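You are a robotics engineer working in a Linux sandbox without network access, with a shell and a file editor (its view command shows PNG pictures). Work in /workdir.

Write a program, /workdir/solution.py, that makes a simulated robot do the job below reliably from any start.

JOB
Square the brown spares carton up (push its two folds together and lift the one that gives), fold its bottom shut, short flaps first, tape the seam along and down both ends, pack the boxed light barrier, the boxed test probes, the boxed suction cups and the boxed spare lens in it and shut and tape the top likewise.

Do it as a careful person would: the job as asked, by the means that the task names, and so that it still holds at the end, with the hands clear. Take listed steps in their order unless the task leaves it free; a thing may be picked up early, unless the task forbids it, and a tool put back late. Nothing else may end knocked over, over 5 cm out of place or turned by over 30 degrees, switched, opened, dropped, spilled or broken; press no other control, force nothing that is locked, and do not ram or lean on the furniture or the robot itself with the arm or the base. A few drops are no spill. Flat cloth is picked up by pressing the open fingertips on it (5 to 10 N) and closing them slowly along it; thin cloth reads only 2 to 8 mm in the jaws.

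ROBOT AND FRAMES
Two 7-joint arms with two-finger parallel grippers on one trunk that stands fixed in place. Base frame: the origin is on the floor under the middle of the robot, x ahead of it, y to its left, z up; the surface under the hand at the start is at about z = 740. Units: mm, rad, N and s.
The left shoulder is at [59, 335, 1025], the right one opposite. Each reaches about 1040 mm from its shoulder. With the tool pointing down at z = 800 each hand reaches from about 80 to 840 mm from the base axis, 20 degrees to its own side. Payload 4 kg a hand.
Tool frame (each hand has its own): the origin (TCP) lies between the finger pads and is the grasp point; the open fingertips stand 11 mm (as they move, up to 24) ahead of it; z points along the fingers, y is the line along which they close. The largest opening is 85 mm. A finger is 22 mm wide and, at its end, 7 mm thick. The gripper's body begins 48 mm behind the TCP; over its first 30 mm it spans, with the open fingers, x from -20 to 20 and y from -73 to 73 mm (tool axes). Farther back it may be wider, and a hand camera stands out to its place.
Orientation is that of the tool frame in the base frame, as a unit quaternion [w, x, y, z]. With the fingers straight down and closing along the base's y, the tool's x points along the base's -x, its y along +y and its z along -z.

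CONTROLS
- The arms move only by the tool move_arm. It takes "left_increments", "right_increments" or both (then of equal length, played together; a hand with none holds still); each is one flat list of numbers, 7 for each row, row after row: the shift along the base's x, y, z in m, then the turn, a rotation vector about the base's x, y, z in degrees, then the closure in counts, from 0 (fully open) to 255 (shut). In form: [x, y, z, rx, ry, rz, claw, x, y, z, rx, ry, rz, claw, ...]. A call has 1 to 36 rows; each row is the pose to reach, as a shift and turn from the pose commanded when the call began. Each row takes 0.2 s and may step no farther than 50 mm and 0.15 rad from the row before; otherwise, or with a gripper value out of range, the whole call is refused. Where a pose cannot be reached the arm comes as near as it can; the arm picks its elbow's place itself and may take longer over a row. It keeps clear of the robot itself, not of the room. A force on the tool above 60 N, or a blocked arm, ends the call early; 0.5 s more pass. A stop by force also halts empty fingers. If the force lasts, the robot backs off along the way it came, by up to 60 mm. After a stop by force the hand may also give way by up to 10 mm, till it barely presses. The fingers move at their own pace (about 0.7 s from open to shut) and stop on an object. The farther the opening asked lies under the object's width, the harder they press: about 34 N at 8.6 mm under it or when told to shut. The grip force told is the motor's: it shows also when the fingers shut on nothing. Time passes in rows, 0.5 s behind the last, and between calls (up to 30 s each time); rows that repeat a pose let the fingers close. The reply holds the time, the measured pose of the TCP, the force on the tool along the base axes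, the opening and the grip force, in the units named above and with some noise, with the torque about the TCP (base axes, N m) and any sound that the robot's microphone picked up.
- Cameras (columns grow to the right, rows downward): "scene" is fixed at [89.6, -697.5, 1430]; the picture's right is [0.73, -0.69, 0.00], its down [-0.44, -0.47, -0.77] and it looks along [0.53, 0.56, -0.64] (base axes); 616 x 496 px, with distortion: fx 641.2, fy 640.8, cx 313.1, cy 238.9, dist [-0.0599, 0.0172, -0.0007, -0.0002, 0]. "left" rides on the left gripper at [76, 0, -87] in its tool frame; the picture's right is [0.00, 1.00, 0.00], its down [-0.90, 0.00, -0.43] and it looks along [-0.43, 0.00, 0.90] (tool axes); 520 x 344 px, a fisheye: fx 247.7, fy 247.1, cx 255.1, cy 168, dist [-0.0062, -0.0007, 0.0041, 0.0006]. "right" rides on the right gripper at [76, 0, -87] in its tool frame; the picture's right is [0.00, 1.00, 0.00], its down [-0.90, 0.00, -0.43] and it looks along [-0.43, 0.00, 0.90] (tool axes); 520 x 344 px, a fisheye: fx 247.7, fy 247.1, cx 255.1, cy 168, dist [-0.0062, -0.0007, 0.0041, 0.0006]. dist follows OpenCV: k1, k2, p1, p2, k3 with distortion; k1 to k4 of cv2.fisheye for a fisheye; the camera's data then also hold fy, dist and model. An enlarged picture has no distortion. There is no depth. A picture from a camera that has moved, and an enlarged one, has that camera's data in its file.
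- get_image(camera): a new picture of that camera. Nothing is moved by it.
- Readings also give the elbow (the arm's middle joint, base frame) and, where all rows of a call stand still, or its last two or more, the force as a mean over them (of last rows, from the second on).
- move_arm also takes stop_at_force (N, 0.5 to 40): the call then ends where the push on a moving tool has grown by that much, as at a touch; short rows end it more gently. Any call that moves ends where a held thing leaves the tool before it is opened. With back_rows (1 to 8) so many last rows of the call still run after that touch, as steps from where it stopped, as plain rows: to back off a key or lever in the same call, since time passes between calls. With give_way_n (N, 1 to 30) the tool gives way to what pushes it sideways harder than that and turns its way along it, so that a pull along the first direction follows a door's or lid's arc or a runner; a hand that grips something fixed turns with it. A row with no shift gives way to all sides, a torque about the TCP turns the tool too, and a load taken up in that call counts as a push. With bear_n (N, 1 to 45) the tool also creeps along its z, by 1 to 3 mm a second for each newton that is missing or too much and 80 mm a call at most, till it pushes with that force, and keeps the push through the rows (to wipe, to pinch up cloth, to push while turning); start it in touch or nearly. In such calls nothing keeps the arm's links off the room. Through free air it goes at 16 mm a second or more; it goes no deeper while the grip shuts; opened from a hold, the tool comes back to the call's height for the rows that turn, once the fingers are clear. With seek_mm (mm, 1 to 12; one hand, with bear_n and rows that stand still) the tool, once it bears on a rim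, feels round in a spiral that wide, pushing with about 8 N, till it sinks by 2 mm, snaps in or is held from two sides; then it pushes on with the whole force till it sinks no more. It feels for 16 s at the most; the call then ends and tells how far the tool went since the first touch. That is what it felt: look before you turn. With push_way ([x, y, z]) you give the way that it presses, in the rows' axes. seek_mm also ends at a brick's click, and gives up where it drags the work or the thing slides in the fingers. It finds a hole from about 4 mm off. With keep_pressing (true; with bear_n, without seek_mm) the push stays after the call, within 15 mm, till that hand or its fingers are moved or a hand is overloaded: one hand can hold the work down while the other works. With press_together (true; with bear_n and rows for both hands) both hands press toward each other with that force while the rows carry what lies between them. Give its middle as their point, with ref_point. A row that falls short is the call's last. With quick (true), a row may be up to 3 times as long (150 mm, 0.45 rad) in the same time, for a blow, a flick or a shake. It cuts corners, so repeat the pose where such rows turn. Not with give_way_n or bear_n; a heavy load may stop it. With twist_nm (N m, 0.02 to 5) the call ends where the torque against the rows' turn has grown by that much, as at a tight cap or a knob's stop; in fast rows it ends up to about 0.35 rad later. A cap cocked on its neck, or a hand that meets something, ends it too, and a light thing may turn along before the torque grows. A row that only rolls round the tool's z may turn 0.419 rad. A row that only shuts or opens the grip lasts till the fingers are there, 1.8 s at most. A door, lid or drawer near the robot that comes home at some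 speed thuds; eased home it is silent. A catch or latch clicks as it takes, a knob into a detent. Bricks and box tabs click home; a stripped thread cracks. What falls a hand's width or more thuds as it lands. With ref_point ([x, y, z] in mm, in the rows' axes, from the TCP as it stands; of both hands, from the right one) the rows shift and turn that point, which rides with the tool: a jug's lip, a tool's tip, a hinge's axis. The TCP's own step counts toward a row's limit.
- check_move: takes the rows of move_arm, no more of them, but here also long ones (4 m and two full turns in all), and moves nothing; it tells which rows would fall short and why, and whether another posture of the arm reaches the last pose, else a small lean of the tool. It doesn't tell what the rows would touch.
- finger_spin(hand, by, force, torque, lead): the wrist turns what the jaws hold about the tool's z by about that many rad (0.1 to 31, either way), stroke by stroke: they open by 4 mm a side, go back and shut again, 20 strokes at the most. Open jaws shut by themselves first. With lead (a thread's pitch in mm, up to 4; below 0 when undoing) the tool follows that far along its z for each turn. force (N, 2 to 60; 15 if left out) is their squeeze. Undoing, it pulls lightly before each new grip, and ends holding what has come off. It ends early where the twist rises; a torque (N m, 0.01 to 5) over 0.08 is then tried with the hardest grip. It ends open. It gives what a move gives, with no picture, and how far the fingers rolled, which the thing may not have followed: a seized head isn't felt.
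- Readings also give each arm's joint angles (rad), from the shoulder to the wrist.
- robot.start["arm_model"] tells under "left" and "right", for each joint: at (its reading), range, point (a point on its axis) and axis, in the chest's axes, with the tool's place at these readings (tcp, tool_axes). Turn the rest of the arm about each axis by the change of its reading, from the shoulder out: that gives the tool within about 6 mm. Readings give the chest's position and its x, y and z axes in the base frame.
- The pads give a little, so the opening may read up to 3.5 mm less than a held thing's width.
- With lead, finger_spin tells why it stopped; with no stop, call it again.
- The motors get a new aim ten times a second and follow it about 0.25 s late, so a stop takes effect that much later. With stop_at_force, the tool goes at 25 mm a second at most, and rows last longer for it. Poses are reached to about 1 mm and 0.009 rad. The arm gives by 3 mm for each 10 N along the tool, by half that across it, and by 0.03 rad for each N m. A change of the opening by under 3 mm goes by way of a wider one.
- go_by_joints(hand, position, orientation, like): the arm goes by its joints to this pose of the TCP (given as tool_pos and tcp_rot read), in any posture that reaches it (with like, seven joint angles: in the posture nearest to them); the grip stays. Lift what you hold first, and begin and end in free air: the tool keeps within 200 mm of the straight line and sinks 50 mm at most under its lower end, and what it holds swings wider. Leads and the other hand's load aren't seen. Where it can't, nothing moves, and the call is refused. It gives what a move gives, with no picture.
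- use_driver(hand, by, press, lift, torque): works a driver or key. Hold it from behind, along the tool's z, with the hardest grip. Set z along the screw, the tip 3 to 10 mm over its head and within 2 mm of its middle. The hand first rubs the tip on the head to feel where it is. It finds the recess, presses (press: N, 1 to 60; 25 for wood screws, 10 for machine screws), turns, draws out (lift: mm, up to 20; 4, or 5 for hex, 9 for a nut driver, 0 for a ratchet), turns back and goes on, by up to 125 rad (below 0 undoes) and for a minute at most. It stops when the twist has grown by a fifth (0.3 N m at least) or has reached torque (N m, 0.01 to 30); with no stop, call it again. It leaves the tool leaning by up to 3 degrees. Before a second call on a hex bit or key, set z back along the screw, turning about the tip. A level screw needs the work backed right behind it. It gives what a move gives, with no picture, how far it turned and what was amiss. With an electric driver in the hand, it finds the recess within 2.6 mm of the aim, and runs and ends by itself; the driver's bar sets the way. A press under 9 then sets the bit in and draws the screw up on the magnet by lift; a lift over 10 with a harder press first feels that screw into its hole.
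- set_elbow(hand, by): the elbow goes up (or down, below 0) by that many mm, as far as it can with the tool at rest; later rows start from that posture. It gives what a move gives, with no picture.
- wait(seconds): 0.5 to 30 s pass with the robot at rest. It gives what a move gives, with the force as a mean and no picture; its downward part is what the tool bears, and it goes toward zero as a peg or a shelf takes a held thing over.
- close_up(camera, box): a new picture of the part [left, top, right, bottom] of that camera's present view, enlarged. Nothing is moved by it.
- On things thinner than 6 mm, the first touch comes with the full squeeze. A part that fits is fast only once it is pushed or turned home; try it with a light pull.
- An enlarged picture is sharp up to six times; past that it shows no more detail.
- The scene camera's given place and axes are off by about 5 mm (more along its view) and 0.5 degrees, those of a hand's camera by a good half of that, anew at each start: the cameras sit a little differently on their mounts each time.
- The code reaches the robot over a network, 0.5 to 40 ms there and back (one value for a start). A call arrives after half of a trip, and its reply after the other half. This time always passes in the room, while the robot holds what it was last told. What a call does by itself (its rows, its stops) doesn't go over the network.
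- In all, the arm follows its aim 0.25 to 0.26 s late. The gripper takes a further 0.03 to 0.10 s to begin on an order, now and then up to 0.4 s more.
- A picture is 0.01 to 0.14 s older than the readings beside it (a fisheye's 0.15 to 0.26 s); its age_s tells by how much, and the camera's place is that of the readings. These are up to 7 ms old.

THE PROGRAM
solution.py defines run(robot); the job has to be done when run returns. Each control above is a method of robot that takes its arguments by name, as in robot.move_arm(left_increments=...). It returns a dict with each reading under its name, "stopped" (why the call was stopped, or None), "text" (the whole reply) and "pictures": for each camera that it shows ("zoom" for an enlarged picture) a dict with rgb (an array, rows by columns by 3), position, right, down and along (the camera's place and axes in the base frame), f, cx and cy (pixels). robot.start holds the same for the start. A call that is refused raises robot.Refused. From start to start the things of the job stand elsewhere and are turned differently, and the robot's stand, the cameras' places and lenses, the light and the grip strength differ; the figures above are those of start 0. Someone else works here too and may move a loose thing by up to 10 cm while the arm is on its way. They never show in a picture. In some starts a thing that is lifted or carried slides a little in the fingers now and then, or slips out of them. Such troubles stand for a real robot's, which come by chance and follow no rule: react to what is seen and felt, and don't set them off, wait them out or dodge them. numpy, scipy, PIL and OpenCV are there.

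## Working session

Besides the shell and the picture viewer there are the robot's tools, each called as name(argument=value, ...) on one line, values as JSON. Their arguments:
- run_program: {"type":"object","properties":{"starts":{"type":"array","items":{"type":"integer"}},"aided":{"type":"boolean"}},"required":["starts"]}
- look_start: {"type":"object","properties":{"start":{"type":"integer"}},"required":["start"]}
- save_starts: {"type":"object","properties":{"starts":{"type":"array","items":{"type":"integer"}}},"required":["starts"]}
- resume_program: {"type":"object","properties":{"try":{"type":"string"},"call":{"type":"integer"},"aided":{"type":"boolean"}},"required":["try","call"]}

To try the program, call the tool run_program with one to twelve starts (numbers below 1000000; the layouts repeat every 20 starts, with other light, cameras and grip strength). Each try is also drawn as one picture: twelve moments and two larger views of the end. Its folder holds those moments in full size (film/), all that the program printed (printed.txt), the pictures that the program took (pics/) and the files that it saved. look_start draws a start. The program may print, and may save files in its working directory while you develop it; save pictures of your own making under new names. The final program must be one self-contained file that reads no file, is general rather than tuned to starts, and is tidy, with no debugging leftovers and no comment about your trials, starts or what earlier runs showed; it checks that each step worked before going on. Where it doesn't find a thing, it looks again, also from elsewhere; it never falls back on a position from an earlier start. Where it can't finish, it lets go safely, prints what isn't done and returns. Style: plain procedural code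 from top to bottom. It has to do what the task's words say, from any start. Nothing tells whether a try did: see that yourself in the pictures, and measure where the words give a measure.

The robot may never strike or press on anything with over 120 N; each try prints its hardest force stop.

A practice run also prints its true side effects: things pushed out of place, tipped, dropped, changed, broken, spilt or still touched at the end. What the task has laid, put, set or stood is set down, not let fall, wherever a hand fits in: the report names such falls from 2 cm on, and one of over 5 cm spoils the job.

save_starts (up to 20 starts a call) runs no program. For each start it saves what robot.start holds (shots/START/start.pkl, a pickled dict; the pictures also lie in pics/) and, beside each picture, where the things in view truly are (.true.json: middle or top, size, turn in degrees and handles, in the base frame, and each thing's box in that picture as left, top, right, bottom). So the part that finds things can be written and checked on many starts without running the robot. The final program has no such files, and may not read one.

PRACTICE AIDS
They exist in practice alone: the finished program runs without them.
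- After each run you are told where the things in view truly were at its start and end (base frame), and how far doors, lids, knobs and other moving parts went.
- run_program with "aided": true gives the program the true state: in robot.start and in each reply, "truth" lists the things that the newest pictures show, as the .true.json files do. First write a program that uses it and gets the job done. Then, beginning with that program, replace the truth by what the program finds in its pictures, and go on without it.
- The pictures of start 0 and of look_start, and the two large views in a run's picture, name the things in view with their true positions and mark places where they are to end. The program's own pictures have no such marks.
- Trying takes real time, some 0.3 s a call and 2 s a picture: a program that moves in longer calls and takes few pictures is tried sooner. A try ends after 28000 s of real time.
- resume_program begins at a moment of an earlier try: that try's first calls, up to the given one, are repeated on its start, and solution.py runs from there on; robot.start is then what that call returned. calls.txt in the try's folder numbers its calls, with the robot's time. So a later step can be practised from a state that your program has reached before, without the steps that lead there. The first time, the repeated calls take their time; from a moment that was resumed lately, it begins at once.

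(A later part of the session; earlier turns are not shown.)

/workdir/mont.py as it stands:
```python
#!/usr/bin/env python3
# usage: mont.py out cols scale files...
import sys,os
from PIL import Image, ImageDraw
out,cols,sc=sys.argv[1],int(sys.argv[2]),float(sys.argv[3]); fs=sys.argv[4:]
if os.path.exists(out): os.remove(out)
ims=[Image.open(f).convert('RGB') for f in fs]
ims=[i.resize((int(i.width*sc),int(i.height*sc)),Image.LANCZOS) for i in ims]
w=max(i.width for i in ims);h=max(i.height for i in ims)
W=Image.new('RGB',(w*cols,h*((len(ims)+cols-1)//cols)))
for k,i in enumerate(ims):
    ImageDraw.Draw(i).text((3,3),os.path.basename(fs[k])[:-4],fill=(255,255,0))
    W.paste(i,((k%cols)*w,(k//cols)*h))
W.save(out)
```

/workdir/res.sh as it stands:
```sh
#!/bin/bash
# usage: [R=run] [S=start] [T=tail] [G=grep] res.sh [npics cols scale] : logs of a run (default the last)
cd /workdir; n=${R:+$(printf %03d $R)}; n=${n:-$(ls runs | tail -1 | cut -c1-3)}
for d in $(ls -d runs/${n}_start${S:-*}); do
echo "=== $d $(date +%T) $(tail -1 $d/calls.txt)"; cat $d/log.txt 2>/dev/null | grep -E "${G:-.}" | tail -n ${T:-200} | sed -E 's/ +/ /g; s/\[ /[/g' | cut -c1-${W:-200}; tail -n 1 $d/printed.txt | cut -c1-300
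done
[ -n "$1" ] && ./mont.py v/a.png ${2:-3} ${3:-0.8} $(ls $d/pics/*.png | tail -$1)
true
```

```bash
cd /workdir; G='STEP (tape|turn)|^start|gun t|last wall|torn|  tape |TAPED|FAILED|stop: .*(left the|limit|reach|block)|REFUSED|OFF|UNTW|UNEX|  q [mr]|steady' W=130 ./res.sh | sed -E 's/; the commanded.*//; s/([0-9])\.[0-9]([] ])/\1\2/g'
```

```text
=== runs/059_start17 13:24:56 443 1001 s go_by_joints
STEP tape the bottom
 gun tipped 1 match 0.75
 gun truly [0 0 26] by tilt 2 by yaw 4.6
start t389 #168 F [-2 4 23] [1 -4 -4] w 65 22 {'rip': 1}
 q middle [40 33 7 118 -116 42 -33] [-16 -17 -36 121 6 26 -8]
steady t424 #177 F [0 -5 23. ] [0 0 4] w 57 22 
last wall t438 #182 F [0. -3 22] [-1. 0 -4. ] w 66 22 {'rip': 1}
last wall t443 #185 F [-0 -1 25. ] [-0 0. -3] w 70 22 {'rip': 1}
last wall t447 #188 F [0 -1 24] [0 1. -4] w 74 22 
torn t452 #189 F [0 -3 22] [-0 1 -3] w 78 22 {'snap': 1}
 q raised [-16 52 -58 51 -12 91 -93] [-64 31 -19 81 -50 80 58]
 tape right [34 34 33 34 33 32 32 33 35 41 44 6 0 0 1 0]
 tape left [42 42 41 42 43 44 43 43 43 48 49 13 0 0 0 0]
 tape top [66 65 65 63 64 65 66 66 67 69 71]
STEP turn the carton over
 stop: stopped in row 13 (left hand): the held thing left the tool
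 stop: stopped in row 5 (left hand): the held thing left the tool
 UNEXPECTED bt 0.0
STEP tape the top
 gun tipped 1 match 0.81
 gun truly [0 1 25] by tilt 2 by yaw 6.1
start t871 #387 F [-2 1 21] [0. -4. -4] w 65 22 {'snap': 1, 'rip': 1}
 q middle [29 44 1 116 -113 47 -22] [-38 -10 -70 128 49 21 -63]
steady t907 #397 F [-0 -5 21. ] [-0 -0 4] w 58 22 
last wall t921 #402 F [0. -4. 21] [-0 1 -4] w 65 22 {'rip': 1}
last wall t924 #404 F [1 -3 22] [0. 2 -4] w 70 22 {'rip': 1}
last wall t930 #408 F [-0 -4 21. ] [-0 1 -4] w 73 22 {'snap': 1, 'rip': 1}
torn t934 #409 F [2 -4 21] [0 0 -3] w 78 22 {'snap': 1}
 q raised [-12 61 -56 43 -8 98 -86] [-77 31 -31 98 -49 65 67]
 tape right [33 35 35 32 31 30 29 29 29 29 31 30 31 32 34 37]
 tape left [42 41 41 41 41 41 42 42 42 42 42 41 41 40 38 36]
 tape top [68 62 62 61 62 62 63 66 66 67 68]
The carton is packed, shut and taped.
=== runs/059_start19 13:24:56 460 1022 s go_by_joints
STEP tape the bottom
 gun tipped -1 match 0.91
 gun truly [-3 0 28] by tilt -0 by yaw -0.7
start t389 #170 F [-2 1 22] [1 -4 -3] w 65 22 {'rip': 2}
 q middle [39 33 7 118 -114 43 -34] [-18 -17 -40 123 13 23 -17]
steady t425 #180 F [3. -7 21] [-2 -0 3] w 57 22 
last wall t439 #185 F [0 -5 23] [0 1 -4] w 65 22 {'rip': 1}
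last wall t444 #188 F [1 -3 22] [0 1 -4] w 69 22 {'rip': 1}
last wall t447 #190 F [0 -2 24] [-0 -0 -3] w 73 22 
torn t451 #191 F [-0 -2. 23] [0 -0 -4] w 78 22 {'snap': 1}
 q raised [-15 54 -59 47 -11 95 -93] [-72 30 -30 85 -48 73 58]
 tape right [37 41 43 42 41 41 40 39 37 38 42 38 5 1 0 0]
 tape left [54 53 51 50 51 51 50 48 51 56 32 1 -1 0 0 0]
 tape top [64 63 61 62 63 65 66 67 69 70 71]
STEP turn the carton over
 UNEXPECTED bt -0.5
STEP tape the top
 gun tipped -1 match 0.86
 gun truly [-3 0 29] by tilt -0 by yaw -0.1
start t884 #402 F [-2 4. 23] [1 -4 -4] w 64 22 {'snap': 1, 'rip': 2}
 q middle [29 43 -1 118 -116 45 -20] [-45 -18 -71 131 35 11 -49]
steady t922 #413 F [-0 -4 20] [-1 -0 4] w 57 22 
last wall t938 #419 F [-1 -1 21] [-0 0 -4] w 65 22 {'rip': 1}
last wall t942 #422 F [-0 -3 22] [-1. 3 -4] w 69 22 {'rip': 1}
last wall t946 #425 F [1 -4 22] [-0 1 -3] w 73 22 {'snap': 1, 'rip': 1}
torn t951 #426 F [-0 -2 22] [-0 -0 -4] w 77 22 {'snap': 1}
 q raised [-14 59 -55 47 -10 95 -86] [-81 32 -38 100 -48 61 67]
 tape right [33 33 30 28 25 24 24 22 24 24 25 24 26 27 29 31]
 tape left [47 47 46 45 46 46 46 46 46 46 45 44 43 42 40 37]
 tape top [62 61 62 61 61 63 64 65 66 68 69]
The carton is packed, shut and taped.
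=== runs/059_start41 13:24:56 438 937 s go_by_joints
STEP tape the bottom
 gun tipped -0 match 0.84
 gun truly [-1 0 28] by tilt 0 by yaw 0.7
start t350 #166 F [-3 4 24] [0 -4 -3] w 65 22 {'rip': 1}
 q middle [41 32 9 120 -120 42 -32] [-5 -15 -29 123 16 24 -17]
steady t386 #176 F [1 -6 22] [0 0 3] w 57 22 
last wall t402 #182 F [1 -3 23] [-0 1 -3] w 65 22 {'rip': 1}
last wall t406 #185 F [1 -1 24] [-0 0 -3] w 69 22 {'rip': 1}
last wall t410 #188 F [1 -1 25] [0 -0 -4] w 73 22 
torn t415 #189 F [-1 -1 23] [0 -0 -4] w 78 22 {'snap': 1}
 q raised [-20 51 -60 55 -12 89 -94] [-62 32 -19 80 -51 79 59]
 tape right [43 42 40 40 39 37 37 36 35 40 45 8 -1 -1 0 0]
 tape left [44 44 44 45 46 48 48 46 47 51 42 5 0 0 0 0]
 tape top [68 67 67 64 65 65 66 68 69 71 71]
STEP turn the carton over
 UNEXPECTED bt 0.1
STEP tape the top
 gun tipped -0 match 0.83
 gun truly [0 0 28] by tilt 0 by yaw -1.2
start t800 #380 F [-4 6 23] [1 -5. -4] w 65 22 {'snap': 1, 'rip': 1}
 q middle [30 43 2 117 -112 47 -23] [-45 -15 -74 129 43 17 -58]
steady t841 #393 F [-2 0 22] [0 -0 4] w 55 22 
last wall t854 #397 F [0 -1 22] [-0 2 -5] w 65 22 {'rip': 1}
last wall t858 #400 F [-0 0. 21] [0 1. -4] w 69 22 {'rip': 1}
last wall t862 #403 F [0 0 22] [0. 0 -4] w 73 22 {'snap': 1, 'rip': 1}
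torn t867 #404 F [1 -0 21] [-0 1 -5] w 78 22 {'snap': 1}
 q raised [-12 61 -56 43 -8 98 -86] [-79 30 -33 101 -51 63 68]
 tape right [32 37 35 33 33 31 30 30 30 31 31 32 32 33 34 38]
 tape left [39 40 40 40 40 41 40 41 40 41 41 39 38 36 34 31]
 tape top [64 63 60 61 63 65 66 67 68 70 71]
The carton is packed, shut and taped.
=== runs/059_start48 13:24:56 416 903 s get_image
STEP tape the bottom
 gun tipped 3 match 0.85
 gun truly [1 0 27] by tilt 2 by yaw 7.9
start t376 #182 F [-2 2 20] [1. -3 -3] w 66 22 {'rip': 1}
 q middle [39 33 8 118 -114 43 -34] [-23 -17 -42 118 1 29 -3]
steady t411 #192 F [2 -7 23] [-1 -0 3] w 57 22 
last wall t424 #196 F [2. -6 22] [-0 3 -3] w 66 22 
last wall t430 #200 F [0 -2 22] [0 0 -4. ] w 70 22 {'rip': 3}
last wall t436 #204 F [0 -4 23] [-0 1 -3] w 74 22 
torn t440 #205 F [0 -4 22] [0 0 -4] w 78 22 {'snap': 1}
 q raised [-16 53 -58 50 -13 93 -93] [-62 31 -17 79 -49 81 57]
 tape right [39 39 38 37 37 36 35 34 36 40 41 8 0 0 0 1]
 tape left [39 38 39 39 38 38 39 40 40 43 45 17 0 0 0 -1]
 tape top [65 64 64 64 65 65 66 66 67 67 68]
STEP turn the carton over
 UNEXPECTED bt -0.9
STEP tape the top
 gun tipped 3 match 0.84
 gun truly [0 0 26] by tilt 4 by yaw 7.6
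start t845 #395 F [-3 3 22. ] [0 -5 -4] w 66 22 {'rip': 1, 'snap': 1}
 q middle [28 44 1 116 -111 47 -23] [-41 -10 -72 125 40 24 -53]
steady t881 #405 F [1 -6. 19] [-1 0 3] w 57 22 
last wall t894 #409 F [0 -5 21] [0 3 -3] w 65 22 
last wall t899 #412 F [-1 1 22] [-0 1 -4] w 71 22 {'rip': 1}
last wall t902 #414 F [-1 -0 21] [-1 3 -3] w 74 22 {'rip': 1, 'snap': 1}
 stop: stopped in row 2 (right hand): the arm was blocked (forearm on the robot's body)
FAILED t903 #416 [535, -188, 792] -80 90 bt=90 ft=90 lb=90 lt=90 lw=88 rt=90 F [0 -0 0] [-0 1 -4] w 76 22 
Stopped: stopped in row 2 (right hand): the arm was blocked (forearm on the robot's body)
=== runs/059_start54 13:24:56 469 1044 s go_by_joints
STEP tape the bottom
 gun tipped 2 match 0.99
 gun truly [0 0 27] by tilt 4 by yaw 8.6
start t337 #150 F [-2 3 22] [0 -3 -4] w 66 22 {'rip': 1}
 q middle [33 32 6 122 -112 45 -31] [-10 -10 -43 116 27 33 -34]
steady t372 #159 F [1 -4 24] [0 -0 2] w 57 22 
last wall t387 #164 F [-0 -2. 25. ] [-1 1 -4] w 66 22 {'rip': 1}
last wall t390 #166 F [0 -5 24] [0 1 -3] w 70 22 {'rip': 1}
last wall t396 #170 F [1 -4 24. ] [-0 -0 -4] w 74 22 
torn t400 #171 F [0. -3 24] [0 -0 -4] w 78 22 {'snap': 1}
 q raised [-20 53 -60 49 -11 96 -92] [116 -27 161 87 -50 79 59]
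 q OFF LIKE right [56. -2. 56. 1. 1. 0. 0.] [-20 53 -60 49 -11 96 -92] [7 -1 56 98 -56 91 50]
 q UNTWISTED [-20 53 -60 49 -11 96 -92] [7 -1 56 98 -56 91 50]
 tape right [36 35 34 33 33 34 35 34 37 44 37 3 0 0 1 0]
 tape left [45 46 46 45 45 45 45 45 45 49 53 21 0 0 -1 0]
 tape top [63 62 63 62 64 64 66 67 68 70 72]
STEP turn the carton over
 UNEXPECTED bt 0.4
STEP tape the top
 gun tipped 3 match 0.85
 gun truly [0 0 26] by tilt 3 by yaw 8.1
start t868 #390 F [-2 3. 25] [0 -4 -3] w 66 22 
 gun tipped 3 match 0.92
 gun truly [0 0 26] by tilt 4 by yaw 8.9
start t882 #399 F [-3 2 24] [0. -4 -4. ] w 75 22 {'snap': 1, 'rip': 1}
 q middle [17 43 -9 120 -109 43 -17] [-65 -10 -104 120 44 30 -63]
steady t918 #409 F [-1 -5 21] [0 -0 2] w 58 22 
last wall t932 #414 F [-0 -4 23] [-0 2 -4] w 66 22 {'rip': 1}
last wall t938 #418 F [-1 -3 22] [0 1 -4. ] w 70 22 {'rip': 1}
last wall t942 #421 F [-0 -5 21] [0 1 -5] w 74 23 {'snap': 1, 'rip': 1}
torn t947 #422 F [-1 -4. 22] [-0 0 -3] w 78 22 {'snap': 1}
 q raised [-15 62 -57 41 -7 102 -84] [-68 25 -23 103 -54 66 68]
 tape right [35 37 34 33 32 30 30 28 29 30 31 32 32 33 37 41]
 tape left [44 46 46 46 46 47 48 47 46 47 47 47 45 44 43 41]
 tape top [69 60 62 62 64 65 67 67 68 68 70]
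The carton is packed, shut and taped.
=== runs/059_start9 13:24:56 412 885 s get_image
STEP tape the bottom
 gun tipped 1 match 0.91
 gun truly [-1 0 27] by tilt 3 by yaw 8.2
start t434 #198 F [-4 6. 24] [0 -3 -3] w 66 22 {'rip': 1}
 q middle [41 32 9 120 -120 41 -32] [-3 -14 -27 121 15 27 -14]
steady t470 #208 F [2 -7 22] [-0 -0 2] w 58 22 
last wall t484 #213 F [0. -3 23] [-0 1 -4] w 66 22 {'rip': 1}
last wall t489 #216 F [1 -6 22] [-0 2 -3] w 69 22 {'rip': 1}
last wall t494 #220 F [0 -4 22] [-0 0 -3] w 74 22 
torn t498 #221 F [-0 -2 22] [-0 -0 -3] w 78 22 {'snap': 1}
 q raised [-20 51 -61 56 -12 88 -94] [-59 33 -15 75 -50 83 57]
 tape right [35 37 35 34 34 34 34 35 36 43 44 6 0 0 -1 0]
 tape left [42 43 44 44 46 46 44 42 44 47 47 10 0 0 0 0]
 tape top [66 65 66 67 68 68 69 70 72 73 74]
STEP turn the carton over
 stop: stopped in row 13 (left hand): the held thing left the tool
 UNEXPECTED bt 0.6
STEP tape the top
 stop: stopped in row 9 (right hand): the held thing left the tool
 gun tipped -15 match 0.00
 gun truly [52 241 172] by tilt -121 by yaw 108.0
FAILED t886 #412 [530, -179, 792] -82 90 bt=90 ft=90 lt=90 lw=89 rt=90 F [-4 6 29] [-0 0 -0] w 57 0 
Stopped: the tape gun has slipped out. Not done: tape the top.
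```

```bash
cd /workdir; ls; wc -l prog/*.py solution.py; cp -r prog prog_059; ls runs | tail -20
```

```text
__pycache__
e1.py
ed.py
fk.py
gp.py
kin.py
mk.sh
mock.py
mont.py
pic.py
pics
prog
prog_055
qs.py
refit.py
res.sh
runs
shots
solution.py
src
start0
sum.sh
t.py
tp.py
u.py
v
variant.cnt
   348 prog/a_core.py
   270 prog/b_vision.py
   859 prog/c_steps.py
    27 prog/x1.py
    15 prog/x2.py
   115 prog/z_dev.py
  1592 solution.py
  3226 total
050_start42
050_start48
050_start54
051_start42
052_start42
053_start42
054_start42
055_start42
056_start17
056_start19
056_start41
056_start9
057_start19
058_start9
059_start17
059_start19
059_start41
059_start48
059_start54
059_start9
```

```bash
cd /workdir; cat prog/a_core.py
```

```text
"""Squares the brown spares carton up, tapes its bottom, packs four boxes and tapes its top.

Poses are 4 x 4 matrices in mm. A carton's frame has its origin in the middle of the walls,
y along the seam (to the robot's left), x away from the robot and z up.
"""

from types import SimpleNamespace

import cv2
import numpy as np
from scipy.optimize import minimize
from scipy.spatial.transform import Rotation

X, Y, Z = np.eye(3)
BASE = np.eye(4)
HANDS = ("left", "right")
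TABLE = 740.0

rig = SimpleNamespace(robot=None, reply=None, aim={}, claw={}, camera_error={}, sounds=[])


class Failure(Exception):
    """A step did not work."""


class OutOfReach(Failure):
    """An arm can't take a pose."""


# ---------------------------------------------------------------- geometry

def unit(vector):
    vector = np.asarray(vector, float)
    return vector / np.linalg.norm(vector)


def sin(degrees):
    return np.sin(np.radians(degrees))


def cos(degrees):
    return np.cos(np.radians(degrees))


def at(x=0.0, y=0.0, z=0.0):
    pose = np.eye(4)
    pose[:3, 3] = x, y, z
    return pose


def rotated(rotation):
    pose = np.eye(4)
    pose[:3, :3] = rotation
    return pose


def turn(axis, degrees):
    return rotated(cv2.Rodrigues(unit(axis) * np.radians(degrees))[0])


def aimed(fingers, camera):
    """The tool's orientation with the fingers along one direction, the camera toward another."""
    z = unit(fingers)
    x = unit(camera - z * np.dot(camera, z))
    return rotated(np.c_[x, np.cross(z, x), z])


def spot(pose):
    return pose[:3, 3].copy()


def heading(pose):
    return np.degrees(np.arctan2(pose[1, 0], pose[0, 0]))


def apart(first, second):
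    return np.linalg.norm(spot(first) - spot(second))


def wrapped(degrees, period=360):
    return (degrees + period / 2) % period - period / 2


def placed(pose, points):
    return np.asarray(points, float) @ pose[:3, :3].T + pose[:3, 3]


def rotation_between(first, second):
    return Rotation.from_matrix(second[:3, :3] @ first[:3, :3].T).as_rotvec()


def blend(first, second, share):
    rotation = Rotation.from_rotvec(share * rotation_between(first, second)).as_matrix()
    return at(*(spot(first) + share * (spot(second) - spot(first)))) @ rotated(rotation @ first[:3, :3])


def sweep(first, last, step):
    return np.linspace(first, last, int(np.ceil(abs(last - first) / step)) + 1)


# ---------------------------------------------------------------- the arms

def measured(hand):
    w, x, y, z = rig.reply[hand + "_tcp_rot"]
    return at(*rig.reply[hand + "_tool_pos"]) @ rotated(Rotation.from_quat([x, y, z, w]).as_matrix())


def force(hand):
    return np.array(rig.reply[hand + "_wrist_force"])


def opening(hand):
    return rig.reply[hand + "_grip_width"]


def set_opening(hand, width):
    """The fingers go to this width (mm) during the hand's next move."""
    rig.claw[hand] = int(np.clip(round(3 * (85 - width)), 0, 255))


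def take_reply(reply):
    rig.reply = reply
    for line in reply["text"].splitlines():
        if line.startswith("heard:"):
            rig.sounds += [sound.strip() for sound in line[6:].split(",")]


def connect(robot):
    rig.robot, rig.reply, rig.sounds = robot, robot.start, []
    for hand in HANDS:
        rig.aim[hand], rig.camera_error[hand] = measured(hand), np.zeros(3)
        set_opening(hand, opening(hand))


def rows_between(first, second, step, swing):
    """Rows (a pose for each hand) that lead from one set of poses to another."""
    count = 1
    for hand in second:
        angle = np.linalg.norm(rotation_between(first[hand], second[hand]))
        count = max(count, int(np.ceil(max(apart(first[hand], second[hand]) / step, angle / swing) - 1e-6)))
    return [{hand: blend(first[hand], second[hand], k / count) for hand in second}
            for k in range(1, count + 1)]


def send_rows(rows, options):
    """Plays up to 36 rows and returns how many of them were reached."""
    increments = {}
    for hand in rows[0]:
        start = rig.aim[hand]
        increments[hand + "_increments"] = [
            float(value) for row in rows
            for value in (*(spot(row[hand]) - spot(start)) / 1000,
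                          *np.degrees(rotation_between(start, row[hand])), rig.claw[hand])]
    take_reply(rig.robot.move_arm(**increments, **options))
    stop = rig.reply["stopped"] or "".join(
        line for line in rig.reply["text"].splitlines() if "out of reach" in line)
    played = int(stop.split("row ")[1].split()[0].strip(":,")) if "row " in stop else len(rows)
    rig.aim.update(rows[played - 1])
    for hand in HANDS:
        if rig.reply["stopped"] or f"{hand} hand out of reach" in stop:
            rig.aim[hand] = measured(hand)
    if stop: log('   stop:', stop[:170], 'F', force('left'), force('right'))  #dev
    return played - bool(stop), stop


def move(left=None, right=None, frame=BASE, step=45.0, swing=0.14, touch=None):
    """Moves the hands together through poses given in a frame.

    step is the length of a row in mm, one for all poses or one for each. With touch (N) the
    move ends where the hand meets that force; whether it did is returned.
    """
    paths = {hand: np.reshape(poses, (-1, 4, 4))
             for hand, poses in zip(HANDS, (left, right)) if poses is not None}
    count = max(len(path) for path in paths.values())
    rows, last = [], rig.aim
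    for index, length in enumerate(np.broadcast_to(step, count)):
        goal = {hand: frame @ path[min(index, len(path) - 1)] for hand, path in paths.items()}
        rows += rows_between(last, goal, length, swing)
        last = goal
    setbacks, before = 0, dict(rig.aim)
    while rows:
        reached, stop = send_rows(rows[:36], {"stop_at_force": touch} if touch else {})
        rows = rows[reached:]
        if "as much as was asked" in stop:
            return True
        if stop:
            setbacks += 1
            if setbacks > 2 or not ("left the tool" in stop or "out of reach" in stop):
                raise (OutOfReach if "out of reach" in stop else Failure)(stop)
            if rig.reply["stopped"]:
                rows = [before | row for row in rows]
            rows = rows_between(rig.aim, rows[0], 45.0, 0.14) + rows[1:]
    return False


def move_one(hand, poses, **options):
    return move(**{hand: poses}, **options)


def loosen(*hands):
    """Opens fingers a little during their next move, so that what they press on does not count as held."""
    for hand in hands:
        rig.claw[hand] = max(rig.claw[hand] - 12, 0)


def grip(hand, width):
    set_opening(hand, width)
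    move_one(hand, rig.aim[hand])


def press(hand, way, wanted, softness, unloaded):
    """Shifts a hand along a way until it pushes with the wanted force, and returns the shift.

    softness is in mm for each N; unloaded is the force reading in free air.
    """
    start = rig.aim[hand]
    for _ in range(7):
        missing = wanted + (force(hand) - unloaded) @ way
        log('   press', hand, round(missing, 1), force(hand))  #dev
        if abs(missing) < 0.25 * wanted:
            return at(*(spot(rig.aim[hand]) - spot(start)))
        move_one(hand, [at(*way * np.clip(missing * softness, -4, 4)) @ rig.aim[hand]] * 3)
    raise Failure(f"the {hand} hand finds nothing to press on")


def raise_elbow(hand):
    before = measured(hand)
    take_reply(rig.robot.set_elbow(hand=hand, by=400))
    if apart(measured(hand), before) > 2:
        rig.aim[hand] = measured(hand) @ np.linalg.inv(before) @ rig.aim[hand]


SHOULDER = np.array([60, 335.4, 1024.9])
UPPER_ARM, FOREARM, HAND = 421.0, 314.0, 309.0
JOINT_LIMITS = np.radians([170, 120, 170, 142, 170, 114, 170])


def side_of(hand):
    return 1 if hand == "left" else -1


def from_shoulder(hand, pose):
    """Where the wrist is, seen from the shoulder."""
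    return placed(pose, (0, 0, -HAND)) - SHOULDER * (1, side_of(hand), 1)


def posture(hand, pose, swing=0):
    """The plain joint angles for a pose, with the elbow swung outward from its highest place by an angle."""
    side, wrist = side_of(hand), from_shoulder(hand, pose)
    span, way = np.linalg.norm(wrist), unit(wrist)
    along = (span ** 2 + UPPER_ARM ** 2 - FOREARM ** 2) / (2 * span)
    across = placed(turn(way, -side * swing), unit(Z - way * way[2]))
    elbow = along * way + np.sqrt(max(UPPER_ARM ** 2 - along ** 2, 1)) * across
    frame, angles = Rotation.identity(), []
    for link in (elbow, wrist - elbow):
        x, y, z = frame.inv().apply(unit(link))
        ahead = -1 if not angles and link[:2] @ wrist[:2] < 0 else 1
        angles += [np.arctan2(ahead * y, ahead * x), ahead * np.arccos(z)]
        frame = frame * Rotation.from_euler("ZY", angles[-2:])
    angles += list((frame.inv() * Rotation.from_matrix((pose @ turn(Z, 180))[:3, :3])).as_euler("ZYZ"))
    return np.array(angles) * (-side, 1, side, 1, side, 1, side)


def strain(hand, pose, swing=0):
    """How near a pose takes an arm to one of its limits: 1 at the limit."""
    return max(*np.abs(posture(hand, pose, swing)) / JOINT_LIMITS, np.linalg.norm(from_shoulder(hand, pose)) / 728)


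def go_by_joints(hand, pose, angles):
    """Returns whether the arm found a way to the pose."""
    x, y, z, w = Rotation.from_matrix(pose[:3, :3]).as_quat()
    try:
        take_reply(rig.robot.go_by_joints(hand=hand, position=spot(pose).tolist(), orientation=[w, x, y, z],
                                          like=angles.tolist()))
    except rig.robot.Refused as why:
        log('   REFUSED', hand, np.degrees(angles).round(), why); joints()  #dev
        return False
    dev_travel(hand, angles)  #dev
    if rig.reply["stopped"]:
        rig.aim.update({hand: measured(hand) for hand in HANDS})
        raise Failure(rig.reply["stopped"])
    rig.aim[hand] = pose
    return True


def untwist(hand):
    """Stands the upper arm upright, where its two rolling joints can unwind without moving the hand."""
    wrist = from_shoulder(hand, rig.aim[hand])
    pose = at(*np.r_[unit(wrist[:2]) * 312, UPPER_ARM - 40] - wrist) @ rig.aim[hand]
    for twist in (rig.reply[hand + "_joint angles"][2], 0):
        go_by_joints(hand, pose, posture(hand, pose) + twist * np.array([1, 0, 1, 0, 0, 0, 0]))
    joints('UNTWISTED')  #dev


def travel(hand, pose, swing=0):
    """Takes a hand through free air by the arm's joints, so that the arm ends in a plain posture."""
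    if abs(rig.reply[hand + "_joint angles"][2]) > 2.2:
        untwist(hand)
    swings = sorted(swing + np.array([0, 15, -15, 30, -30]), key=lambda swing: max(strain(hand, pose, swing), 1))
    if not any(go_by_joints(hand, pose, posture(hand, pose, swing)) for swing in swings[:3]):
        move_one(hand, pose)


def wrist_bend(hand, pose):
    """The least angle between the forearm and the fingers that a pose allows."""
    wrist = from_shoulder(hand, pose)
    span = np.linalg.norm(wrist)
    at_wrist = np.arccos(np.clip((span ** 2 + FOREARM ** 2 - UPPER_ARM ** 2) / (2 * span * FOREARM), -1, 1))
    return np.degrees(np.arccos(wrist @ pose[:3, 2] / span) - at_wrist)


def within_reach(hand, pose):
    """The pose, shifted on its level if the arm would have to stretch, fold or bend too far."""
    wrist = from_shoulder(hand, pose)
    nearest, farthest = np.sqrt(np.maximum(np.array([275, 722]) ** 2 - wrist[2] ** 2, 1))
    radius = np.hypot(*wrist[:2])
    for allowed in sweep(np.clip(radius, nearest, farthest), nearest, 8):
        shifted = at(*wrist[:2] * (allowed / radius - 1)) @ pose
        if wrist_bend(hand, shifted) < 107:
            break
    return shifted


def aloft(hand, pose):
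    """The pose, lifted to where the hand clears everything on the table."""
    return within_reach(hand, at(z=max(1040 - spot(pose)[2], 0)) @ pose)


def fly(left=None, right=None):
    """Takes the hands up, across and down to their goals."""
    goals = {hand: pose for hand, pose in zip(HANDS, (left, right)) if pose is not None}
    far = [hand for hand, goal in goals.items()
           if apart(rig.aim[hand], goal) > 30 or np.linalg.norm(rotation_between(rig.aim[hand], goal)) > 0.5]
    if any(spot(rig.aim[hand])[2] < 1030 for hand in far):
        move(**{hand: aloft(hand, rig.aim[hand]) for hand in far})
    for hand in far:
        travel(hand, aloft(hand, goals[hand]))
    if any(not np.allclose(rig.aim[hand], goal, atol=1e-3) or abs(85 - rig.claw[hand] / 3 - opening(hand)) > 12
           for hand, goal in goals.items()):
        move(**goals)


PARKING = {"left": at(430, 280, 1120) @ aimed(-Z, Y), "right": at(430, -520, 1120) @ aimed(-Z, X)}


def park(*hands):
    """Takes hands out of the way."""
    fly(**{hand: PARKING[hand] for hand in hands})
```

```bash
cd /workdir; cat prog/b_vision.py
```

```text
# ---------------------------------------------------------------- seeing

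# A thing's frame lies on the table under its middle. Its shape is a list of convex parts.
MAP_CORNER, MAP_CELLS, CELL = np.array([100.0, -840.0]), (200, 340), 4.0
FINGER_ROW = 185


def block(length, width, height, x=0.0, y=0.0, bottom=0.0):
    return np.array([(x + a * length / 2, y + b * width / 2, z)
                     for a in (-1, 1) for b in (-1, 1) for z in (bottom, height)])


def colour_masks(rgb):
    """Tells the pixels apart by their colour, taking the teal table as the reference."""
    red, green, blue = np.log(cv2.GaussianBlur(np.float32(rgb), (0, 0), 0.6) + 4).transpose(2, 0, 1)
    red, blue, light = red - green, blue - green, green - 5.1
    teal = (red < -0.25) & (abs(blue) < 0.14) & (light > -1)
    if teal.sum() > 3000:
        red, blue, light = [layer - np.median(layer[teal]) for layer in (red, blue, light)]
        red -= 0.42
    grey = (abs(red) < 0.17) & (abs(blue) < 0.13)
    dark = (grey & (light < -0.55)) | (light < -2.3)
    dark[FINGER_ROW:] |= grown(grown(dark[FINGER_ROW:], -2), 11) > 0
    orange = (red > 0.25) & (blue < -0.6) & (light > -0.9)
    masks = {"table": (red < -0.22) & (abs(blue) < 0.15),
             "brown": (red > 0.04) & (red > -0.3 * blue) & (red - blue > 0.25) & ~orange,
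             "orange": orange,
             "red": (red > 0.55) & (blue > -0.4),
             "print": (red > 0.36) & (blue > -0.35),
             "blue": blue > 0.18,
             "yellow": (blue < -0.35) & (red > -0.14) & (red < -0.3 * blue),
             "green": (blue < -0.2) & (red < -0.14),
             "white": grey,
             "seen": True}
    return {name: mask & ~dark for name, mask in masks.items()}


def view_of(hand, picture):
    axes = np.array([picture["right"], picture["down"], picture["along"]])
    position = np.array(picture["position"]) + measured(hand)[:3, :3] @ rig.camera_error[hand]
    return SimpleNamespace(picture=picture, axes=axes, position=position, masks=colour_masks(picture["rgb"]))


def sampled(view, layers, points):
    """What some layers of a fisheye's picture show at a grid of points in space."""
    rays = (points - view.position) @ view.axes.T
    radius = np.hypot(rays[..., 0], rays[..., 1]) + 1e-9
    angle = np.minimum(np.arctan2(radius, rays[..., 2]), 1.4)
    picture = view.picture
    scale = angle * np.polyval([*picture["dist"][::-1], 1], angle ** 2) / radius
    columns = np.float32(picture["f"] * scale * rays[..., 0] + picture["cx"])
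    rows = np.float32(picture["fy"] * scale * rays[..., 1] + picture["cy"])
    return [cv2.remap(np.float32(layer), columns, rows, cv2.INTER_LINEAR) for layer in layers]


def level_grid(height, corner, cells, cell):
    xs, ys = np.meshgrid(*[corner[axis] + cell * np.arange(cells[axis]) for axis in (0, 1)])
    return np.stack([xs, ys, np.full_like(xs, height)], -1)


def from_above(view, names, height, corner=MAP_CORNER, cells=MAP_CELLS, cell=CELL):
    """Colour masks of a view as maps of a level plane: columns along x, rows along y."""
    return sampled(view, [view.masks[name] for name in names], level_grid(height, corner, cells, cell))


def steepness(view, height=TABLE, corner=MAP_CORNER, cells=MAP_CELLS, cell=CELL):
    """A map of how steeply a view looks down on a level plane, 1 at the most."""
    rays = level_grid(height, corner, cells, cell) - view.position
    return np.float32(-rays[..., 2] / np.linalg.norm(rays, axis=-1))


def map_points(mask):
    return MAP_CORNER + CELL * np.argwhere(mask)[:, ::-1]


def filled(outlines, corner=MAP_CORNER, cells=MAP_CELLS, cell=CELL):
    """A map on which the convex hulls of some sets of points are filled."""
    canvas = np.zeros(cells[::-1], np.uint8)
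    for points in outlines:
        hull = cv2.convexHull(np.int32(np.round((points[:, :2] - corner) / cell * 16)))
        cv2.fillConvexPoly(canvas, hull, 1, shift=4)
    return canvas


def grown(mask, cells):
    size = 2 * abs(int(cells)) + 1
    disc = cv2.getStructuringElement(cv2.MORPH_ELLIPSE, (size, size))
    return (cv2.dilate if cells > 0 else cv2.erode)(np.uint8(mask), disc)


def search(views, colour, parts, region):
    """The pose within a region of the map at which a thing's outline matches its colour best."""
    height = TABLE + max(part[:, 2].max() for part in parts)
    own, table, seen = np.sum([steepness(view) ** 8 * from_above(view, (colour, "table", "seen"), height)
                               for view in views], axis=0)
    own, table = own / np.maximum(seen, 0.005), table / np.maximum(seen, 0.005)
    reach = int(max(np.hypot(part[:, 0], part[:, 1]).max() for part in parts) / CELL) + 6
    best, pose = -1.0, None
    for yaw in range(-180, 180, 10):
        inside = filled([placed(turn(Z, yaw), part) for part in parts], -reach * CELL, (2 * reach + 1,) * 2)
        around = grown(inside, 6) - grown(inside, 1)
        match = (cv2.filter2D(own, -1, np.float32(inside / inside.sum() - around / around.sum()))
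                 * cv2.filter2D(table, -1, np.float32(around / around.sum())) * region)
        row, column = np.unravel_index(match.argmax(), match.shape)
        if match[row, column] > best:
            best, pose = match[row, column], at(*(MAP_CORNER + CELL * np.array([column, row])), TABLE) @ turn(Z, yaw)
    return pose


def fit(view, colour, shape, guess, form=()):
    """Fits a thing's silhouette to a view, starting from a guess at its pose.

    shape gives the thing's parts; its arguments, if any, are fitted too, starting from form.
    The answer's quality, from 0 to 1, tells how well the silhouette's edge follows the colour's.
    """
    height = TABLE + max(part[:, 2].max() for part in shape(*form))

    def pose_at(values):
        return at(*values[:2]) @ guess @ turn(Z, values[2])

    def silhouette(values):
        rays = [placed(pose_at(values), part) - view.position for part in shape(*values[3:])]
        return [view.position + ray * (height - view.position[2]) / ray[:, 2:] for ray in rays]

    values = np.array([0.0, 0.0, 0.0, *form])
    extent = np.vstack(silhouette(values))[:, :2]
    cell = max(np.ptp(extent, axis=0).max() / 300, 0.5)
    window = extent.min(0) - 60, tuple(np.int32((np.ptp(extent, axis=0) + 120) / cell)), cell
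    own, table, seen = from_above(view, (colour, "table", "seen"), height, *window)
    weight = (own - table - 0.25 * (seen - own - table)) * steepness(view, height, *window) ** 3
    for spread in (10, 2):
        values = minimize(lambda values: -cv2.sumElems(weight * filled(silhouette(values), *window))[0], values,
                          method="Nelder-Mead",
                          options={"initial_simplex": np.r_[[values], values + spread * np.eye(len(values))],
                                   "xatol": 0.15, "fatol": np.inf}).x
    inside = filled(silhouette(values), *window)
    near, far = np.array([0.008, 0.033]) * np.linalg.norm(spot(guess) - view.position) / cell
    inner, outer = grown(inside, -near) - grown(inside, -far), grown(inside, far) - grown(inside, near)
    quality = (own * inner).sum() / max((seen * inner).sum(), 0.6 * inner.sum(), 1) - (own * outer).sum() / max(outer.sum(), 1)
    return SimpleNamespace(pose=pose_at(values), form=values[3:], quality=quality, score=(weight * inside).sum() * cell ** 2)


def share_of(view, colour, part, pose):
    """How much of a part's top shows a colour."""
    window = spot(pose)[:2] - 200, (200, 200), 2.0
    mask, = from_above(view, [colour], spot(pose)[2] + part[:, 2].max(), *window)
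    return mask[filled([placed(pose, part)], *window) > 0].mean()


def tape_contrast(view, points, across):
    """How much more orange a view is on a band of the tape's width, through some points, than beside it."""
    offsets = np.arange(-41, 42, 2)
    grid = points[:, None] + offsets[:, None] * across
    red, _, blue = np.log(np.array(sampled(view, view.picture["rgb"].transpose(2, 0, 1), grid)) + 8)
    return (red - blue)[:, abs(offsets) < 24].mean(axis=1) - (red - blue)[:, abs(offsets) > 24].mean(axis=1)


def flat_carton():
    return [block(241, 337, 8)]


def lying_carton(angle):
    """The carton on a long wall, its short walls at an angle to the table."""
    return [np.r_[block(242, 205, 0, y=70 * cos(angle)),
                  block(242, 205, 0, y=-70 * cos(angle)) + (6 + 140 * abs(sin(angle))) * Z]]


def standing_carton(height):
    def shape(angle):
        return [np.vstack([block(0, 205, height, side * 72.5 * sin(angle), side * 70 * cos(angle)) for side in (1, -1)])]
    return shape


def half_shut_carton(middle):
    """The standing carton with its short flaps down and its long flaps up."""
    return lambda: [block(145, 205, middle + 49), *[block(3, 198, middle + 121, side * 71) for side in (1, -1)]]


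def tape_gun():
    """The gun's red parts: the hub of its roll, and its handle."""
    hub = np.array([(35.5 + 35.5 * cos(angle), 10.8 + 35.5 * sin(angle), 55) for angle in range(0, 360, 15)])
    return [hub, block(128, 21, 42, -88, -17, 16)]


# ---------------------------------------------------------------- finding things

CAMERA = at(76, 0, -87) @ turn(Y, -11.5)


def eye(point, distance, camera, gaze=-Z):
    """The tool's pose that has a point in the middle of the view that the fingers leave free."""
    return at(*point) @ aimed(gaze, camera) @ at(z=-distance) @ np.linalg.inv(CAMERA)


def go_to_look(**goals):
    """Takes hands as near to their viewpoints as they come."""
    try:
        fly(**{hand: within_reach(hand, goal) for hand, goal in goals.items()})
    except OutOfReach:
        pass


def snapshot(hand):
    take_reply(rig.robot.wait(seconds=0.5))
    return view_of(hand, rig.robot.get_image(camera=hand)["pictures"][hand])


def survey(hands, shift=0):
    """Views of the table from high above."""
    views = []
    for hand in hands:
        set_opening(hand, 85)
    for x, tilt in ((390, 0), (530, 25)):
        go_to_look(**{hand: at(x, (170 if hand == "left" else -400) + shift, 1130) @ turn(Y, -tilt) @ aimed(-Z, X)
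                      for hand in hands})
        views += [snapshot(hand) for hand in hands]
    return views


def refit(view, thing):
    """Updates a thing's pose from a view if it is seen well there."""
    found = fit(view, thing.colour, thing.shape, thing.pose, thing.form)
    dev_fit(thing, found, view)  #dev
    if found.quality > 0.5:
        thing.pose, thing.form = found.pose, found.form
    return found.quality > 0.5


def seek(views, thing):
    """Sets a thing's pose to its best match in some views; of two like ends, the one nearer its old turn."""
    pose = search(views, thing.colour, thing.shape(*thing.form), bench.region)
    reversed_ = thing is not bench.gun and abs(wrapped(heading(pose) - heading(thing.pose))) > 90
    thing.pose = pose @ turn(Z, 180 * reversed_)


def locate(hand, thing, viewpoint):
    """Looks at a thing from a viewpoint, a function of its pose, until it is seen where it was expected."""
    shifts = [0, -150 * side_of(hand), 100 * side_of(hand)]
    for _ in range(7):
        go_to_look(**{hand: viewpoint(thing.pose)})
        view, expected = snapshot(hand), thing.pose
        if not refit(view, thing):
            seek([view], thing)
            if not refit(view, thing):
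                if not shifts:
                    break
                thing.pose = expected
                seek(survey([hand], shifts.pop(0)), thing)
                continue
        if apart(thing.pose, expected) < 25 and abs(wrapped(heading(thing.pose) - heading(expected))) < 15:
            return view
    raise Failure(f"the {thing.name} is not found")


def calibrate(hand, thing):
    """Finds how far a hand's camera sits from its given place by looking at one thing from two sides."""
    top = max(part[:, 2].max() for part in thing.shape()) * Z
    for _ in range(3):
        equations, places = [], []
        for camera in (-Y, Y):
            locate(hand, thing, lambda pose: eye(spot(pose) + top, 240, camera))
            equations.append(np.c_[np.eye(2), -measured(hand)[:2, :2]])
            places.append(spot(thing.pose)[:2])
        error = np.linalg.lstsq(np.vstack(equations), np.hstack(places), rcond=None)[0][2:]
        log('   calibrated', hand, error)  #dev
        if np.abs(error).max() < 10:
            rig.camera_error[hand] = np.r_[error, 0]
            return
```

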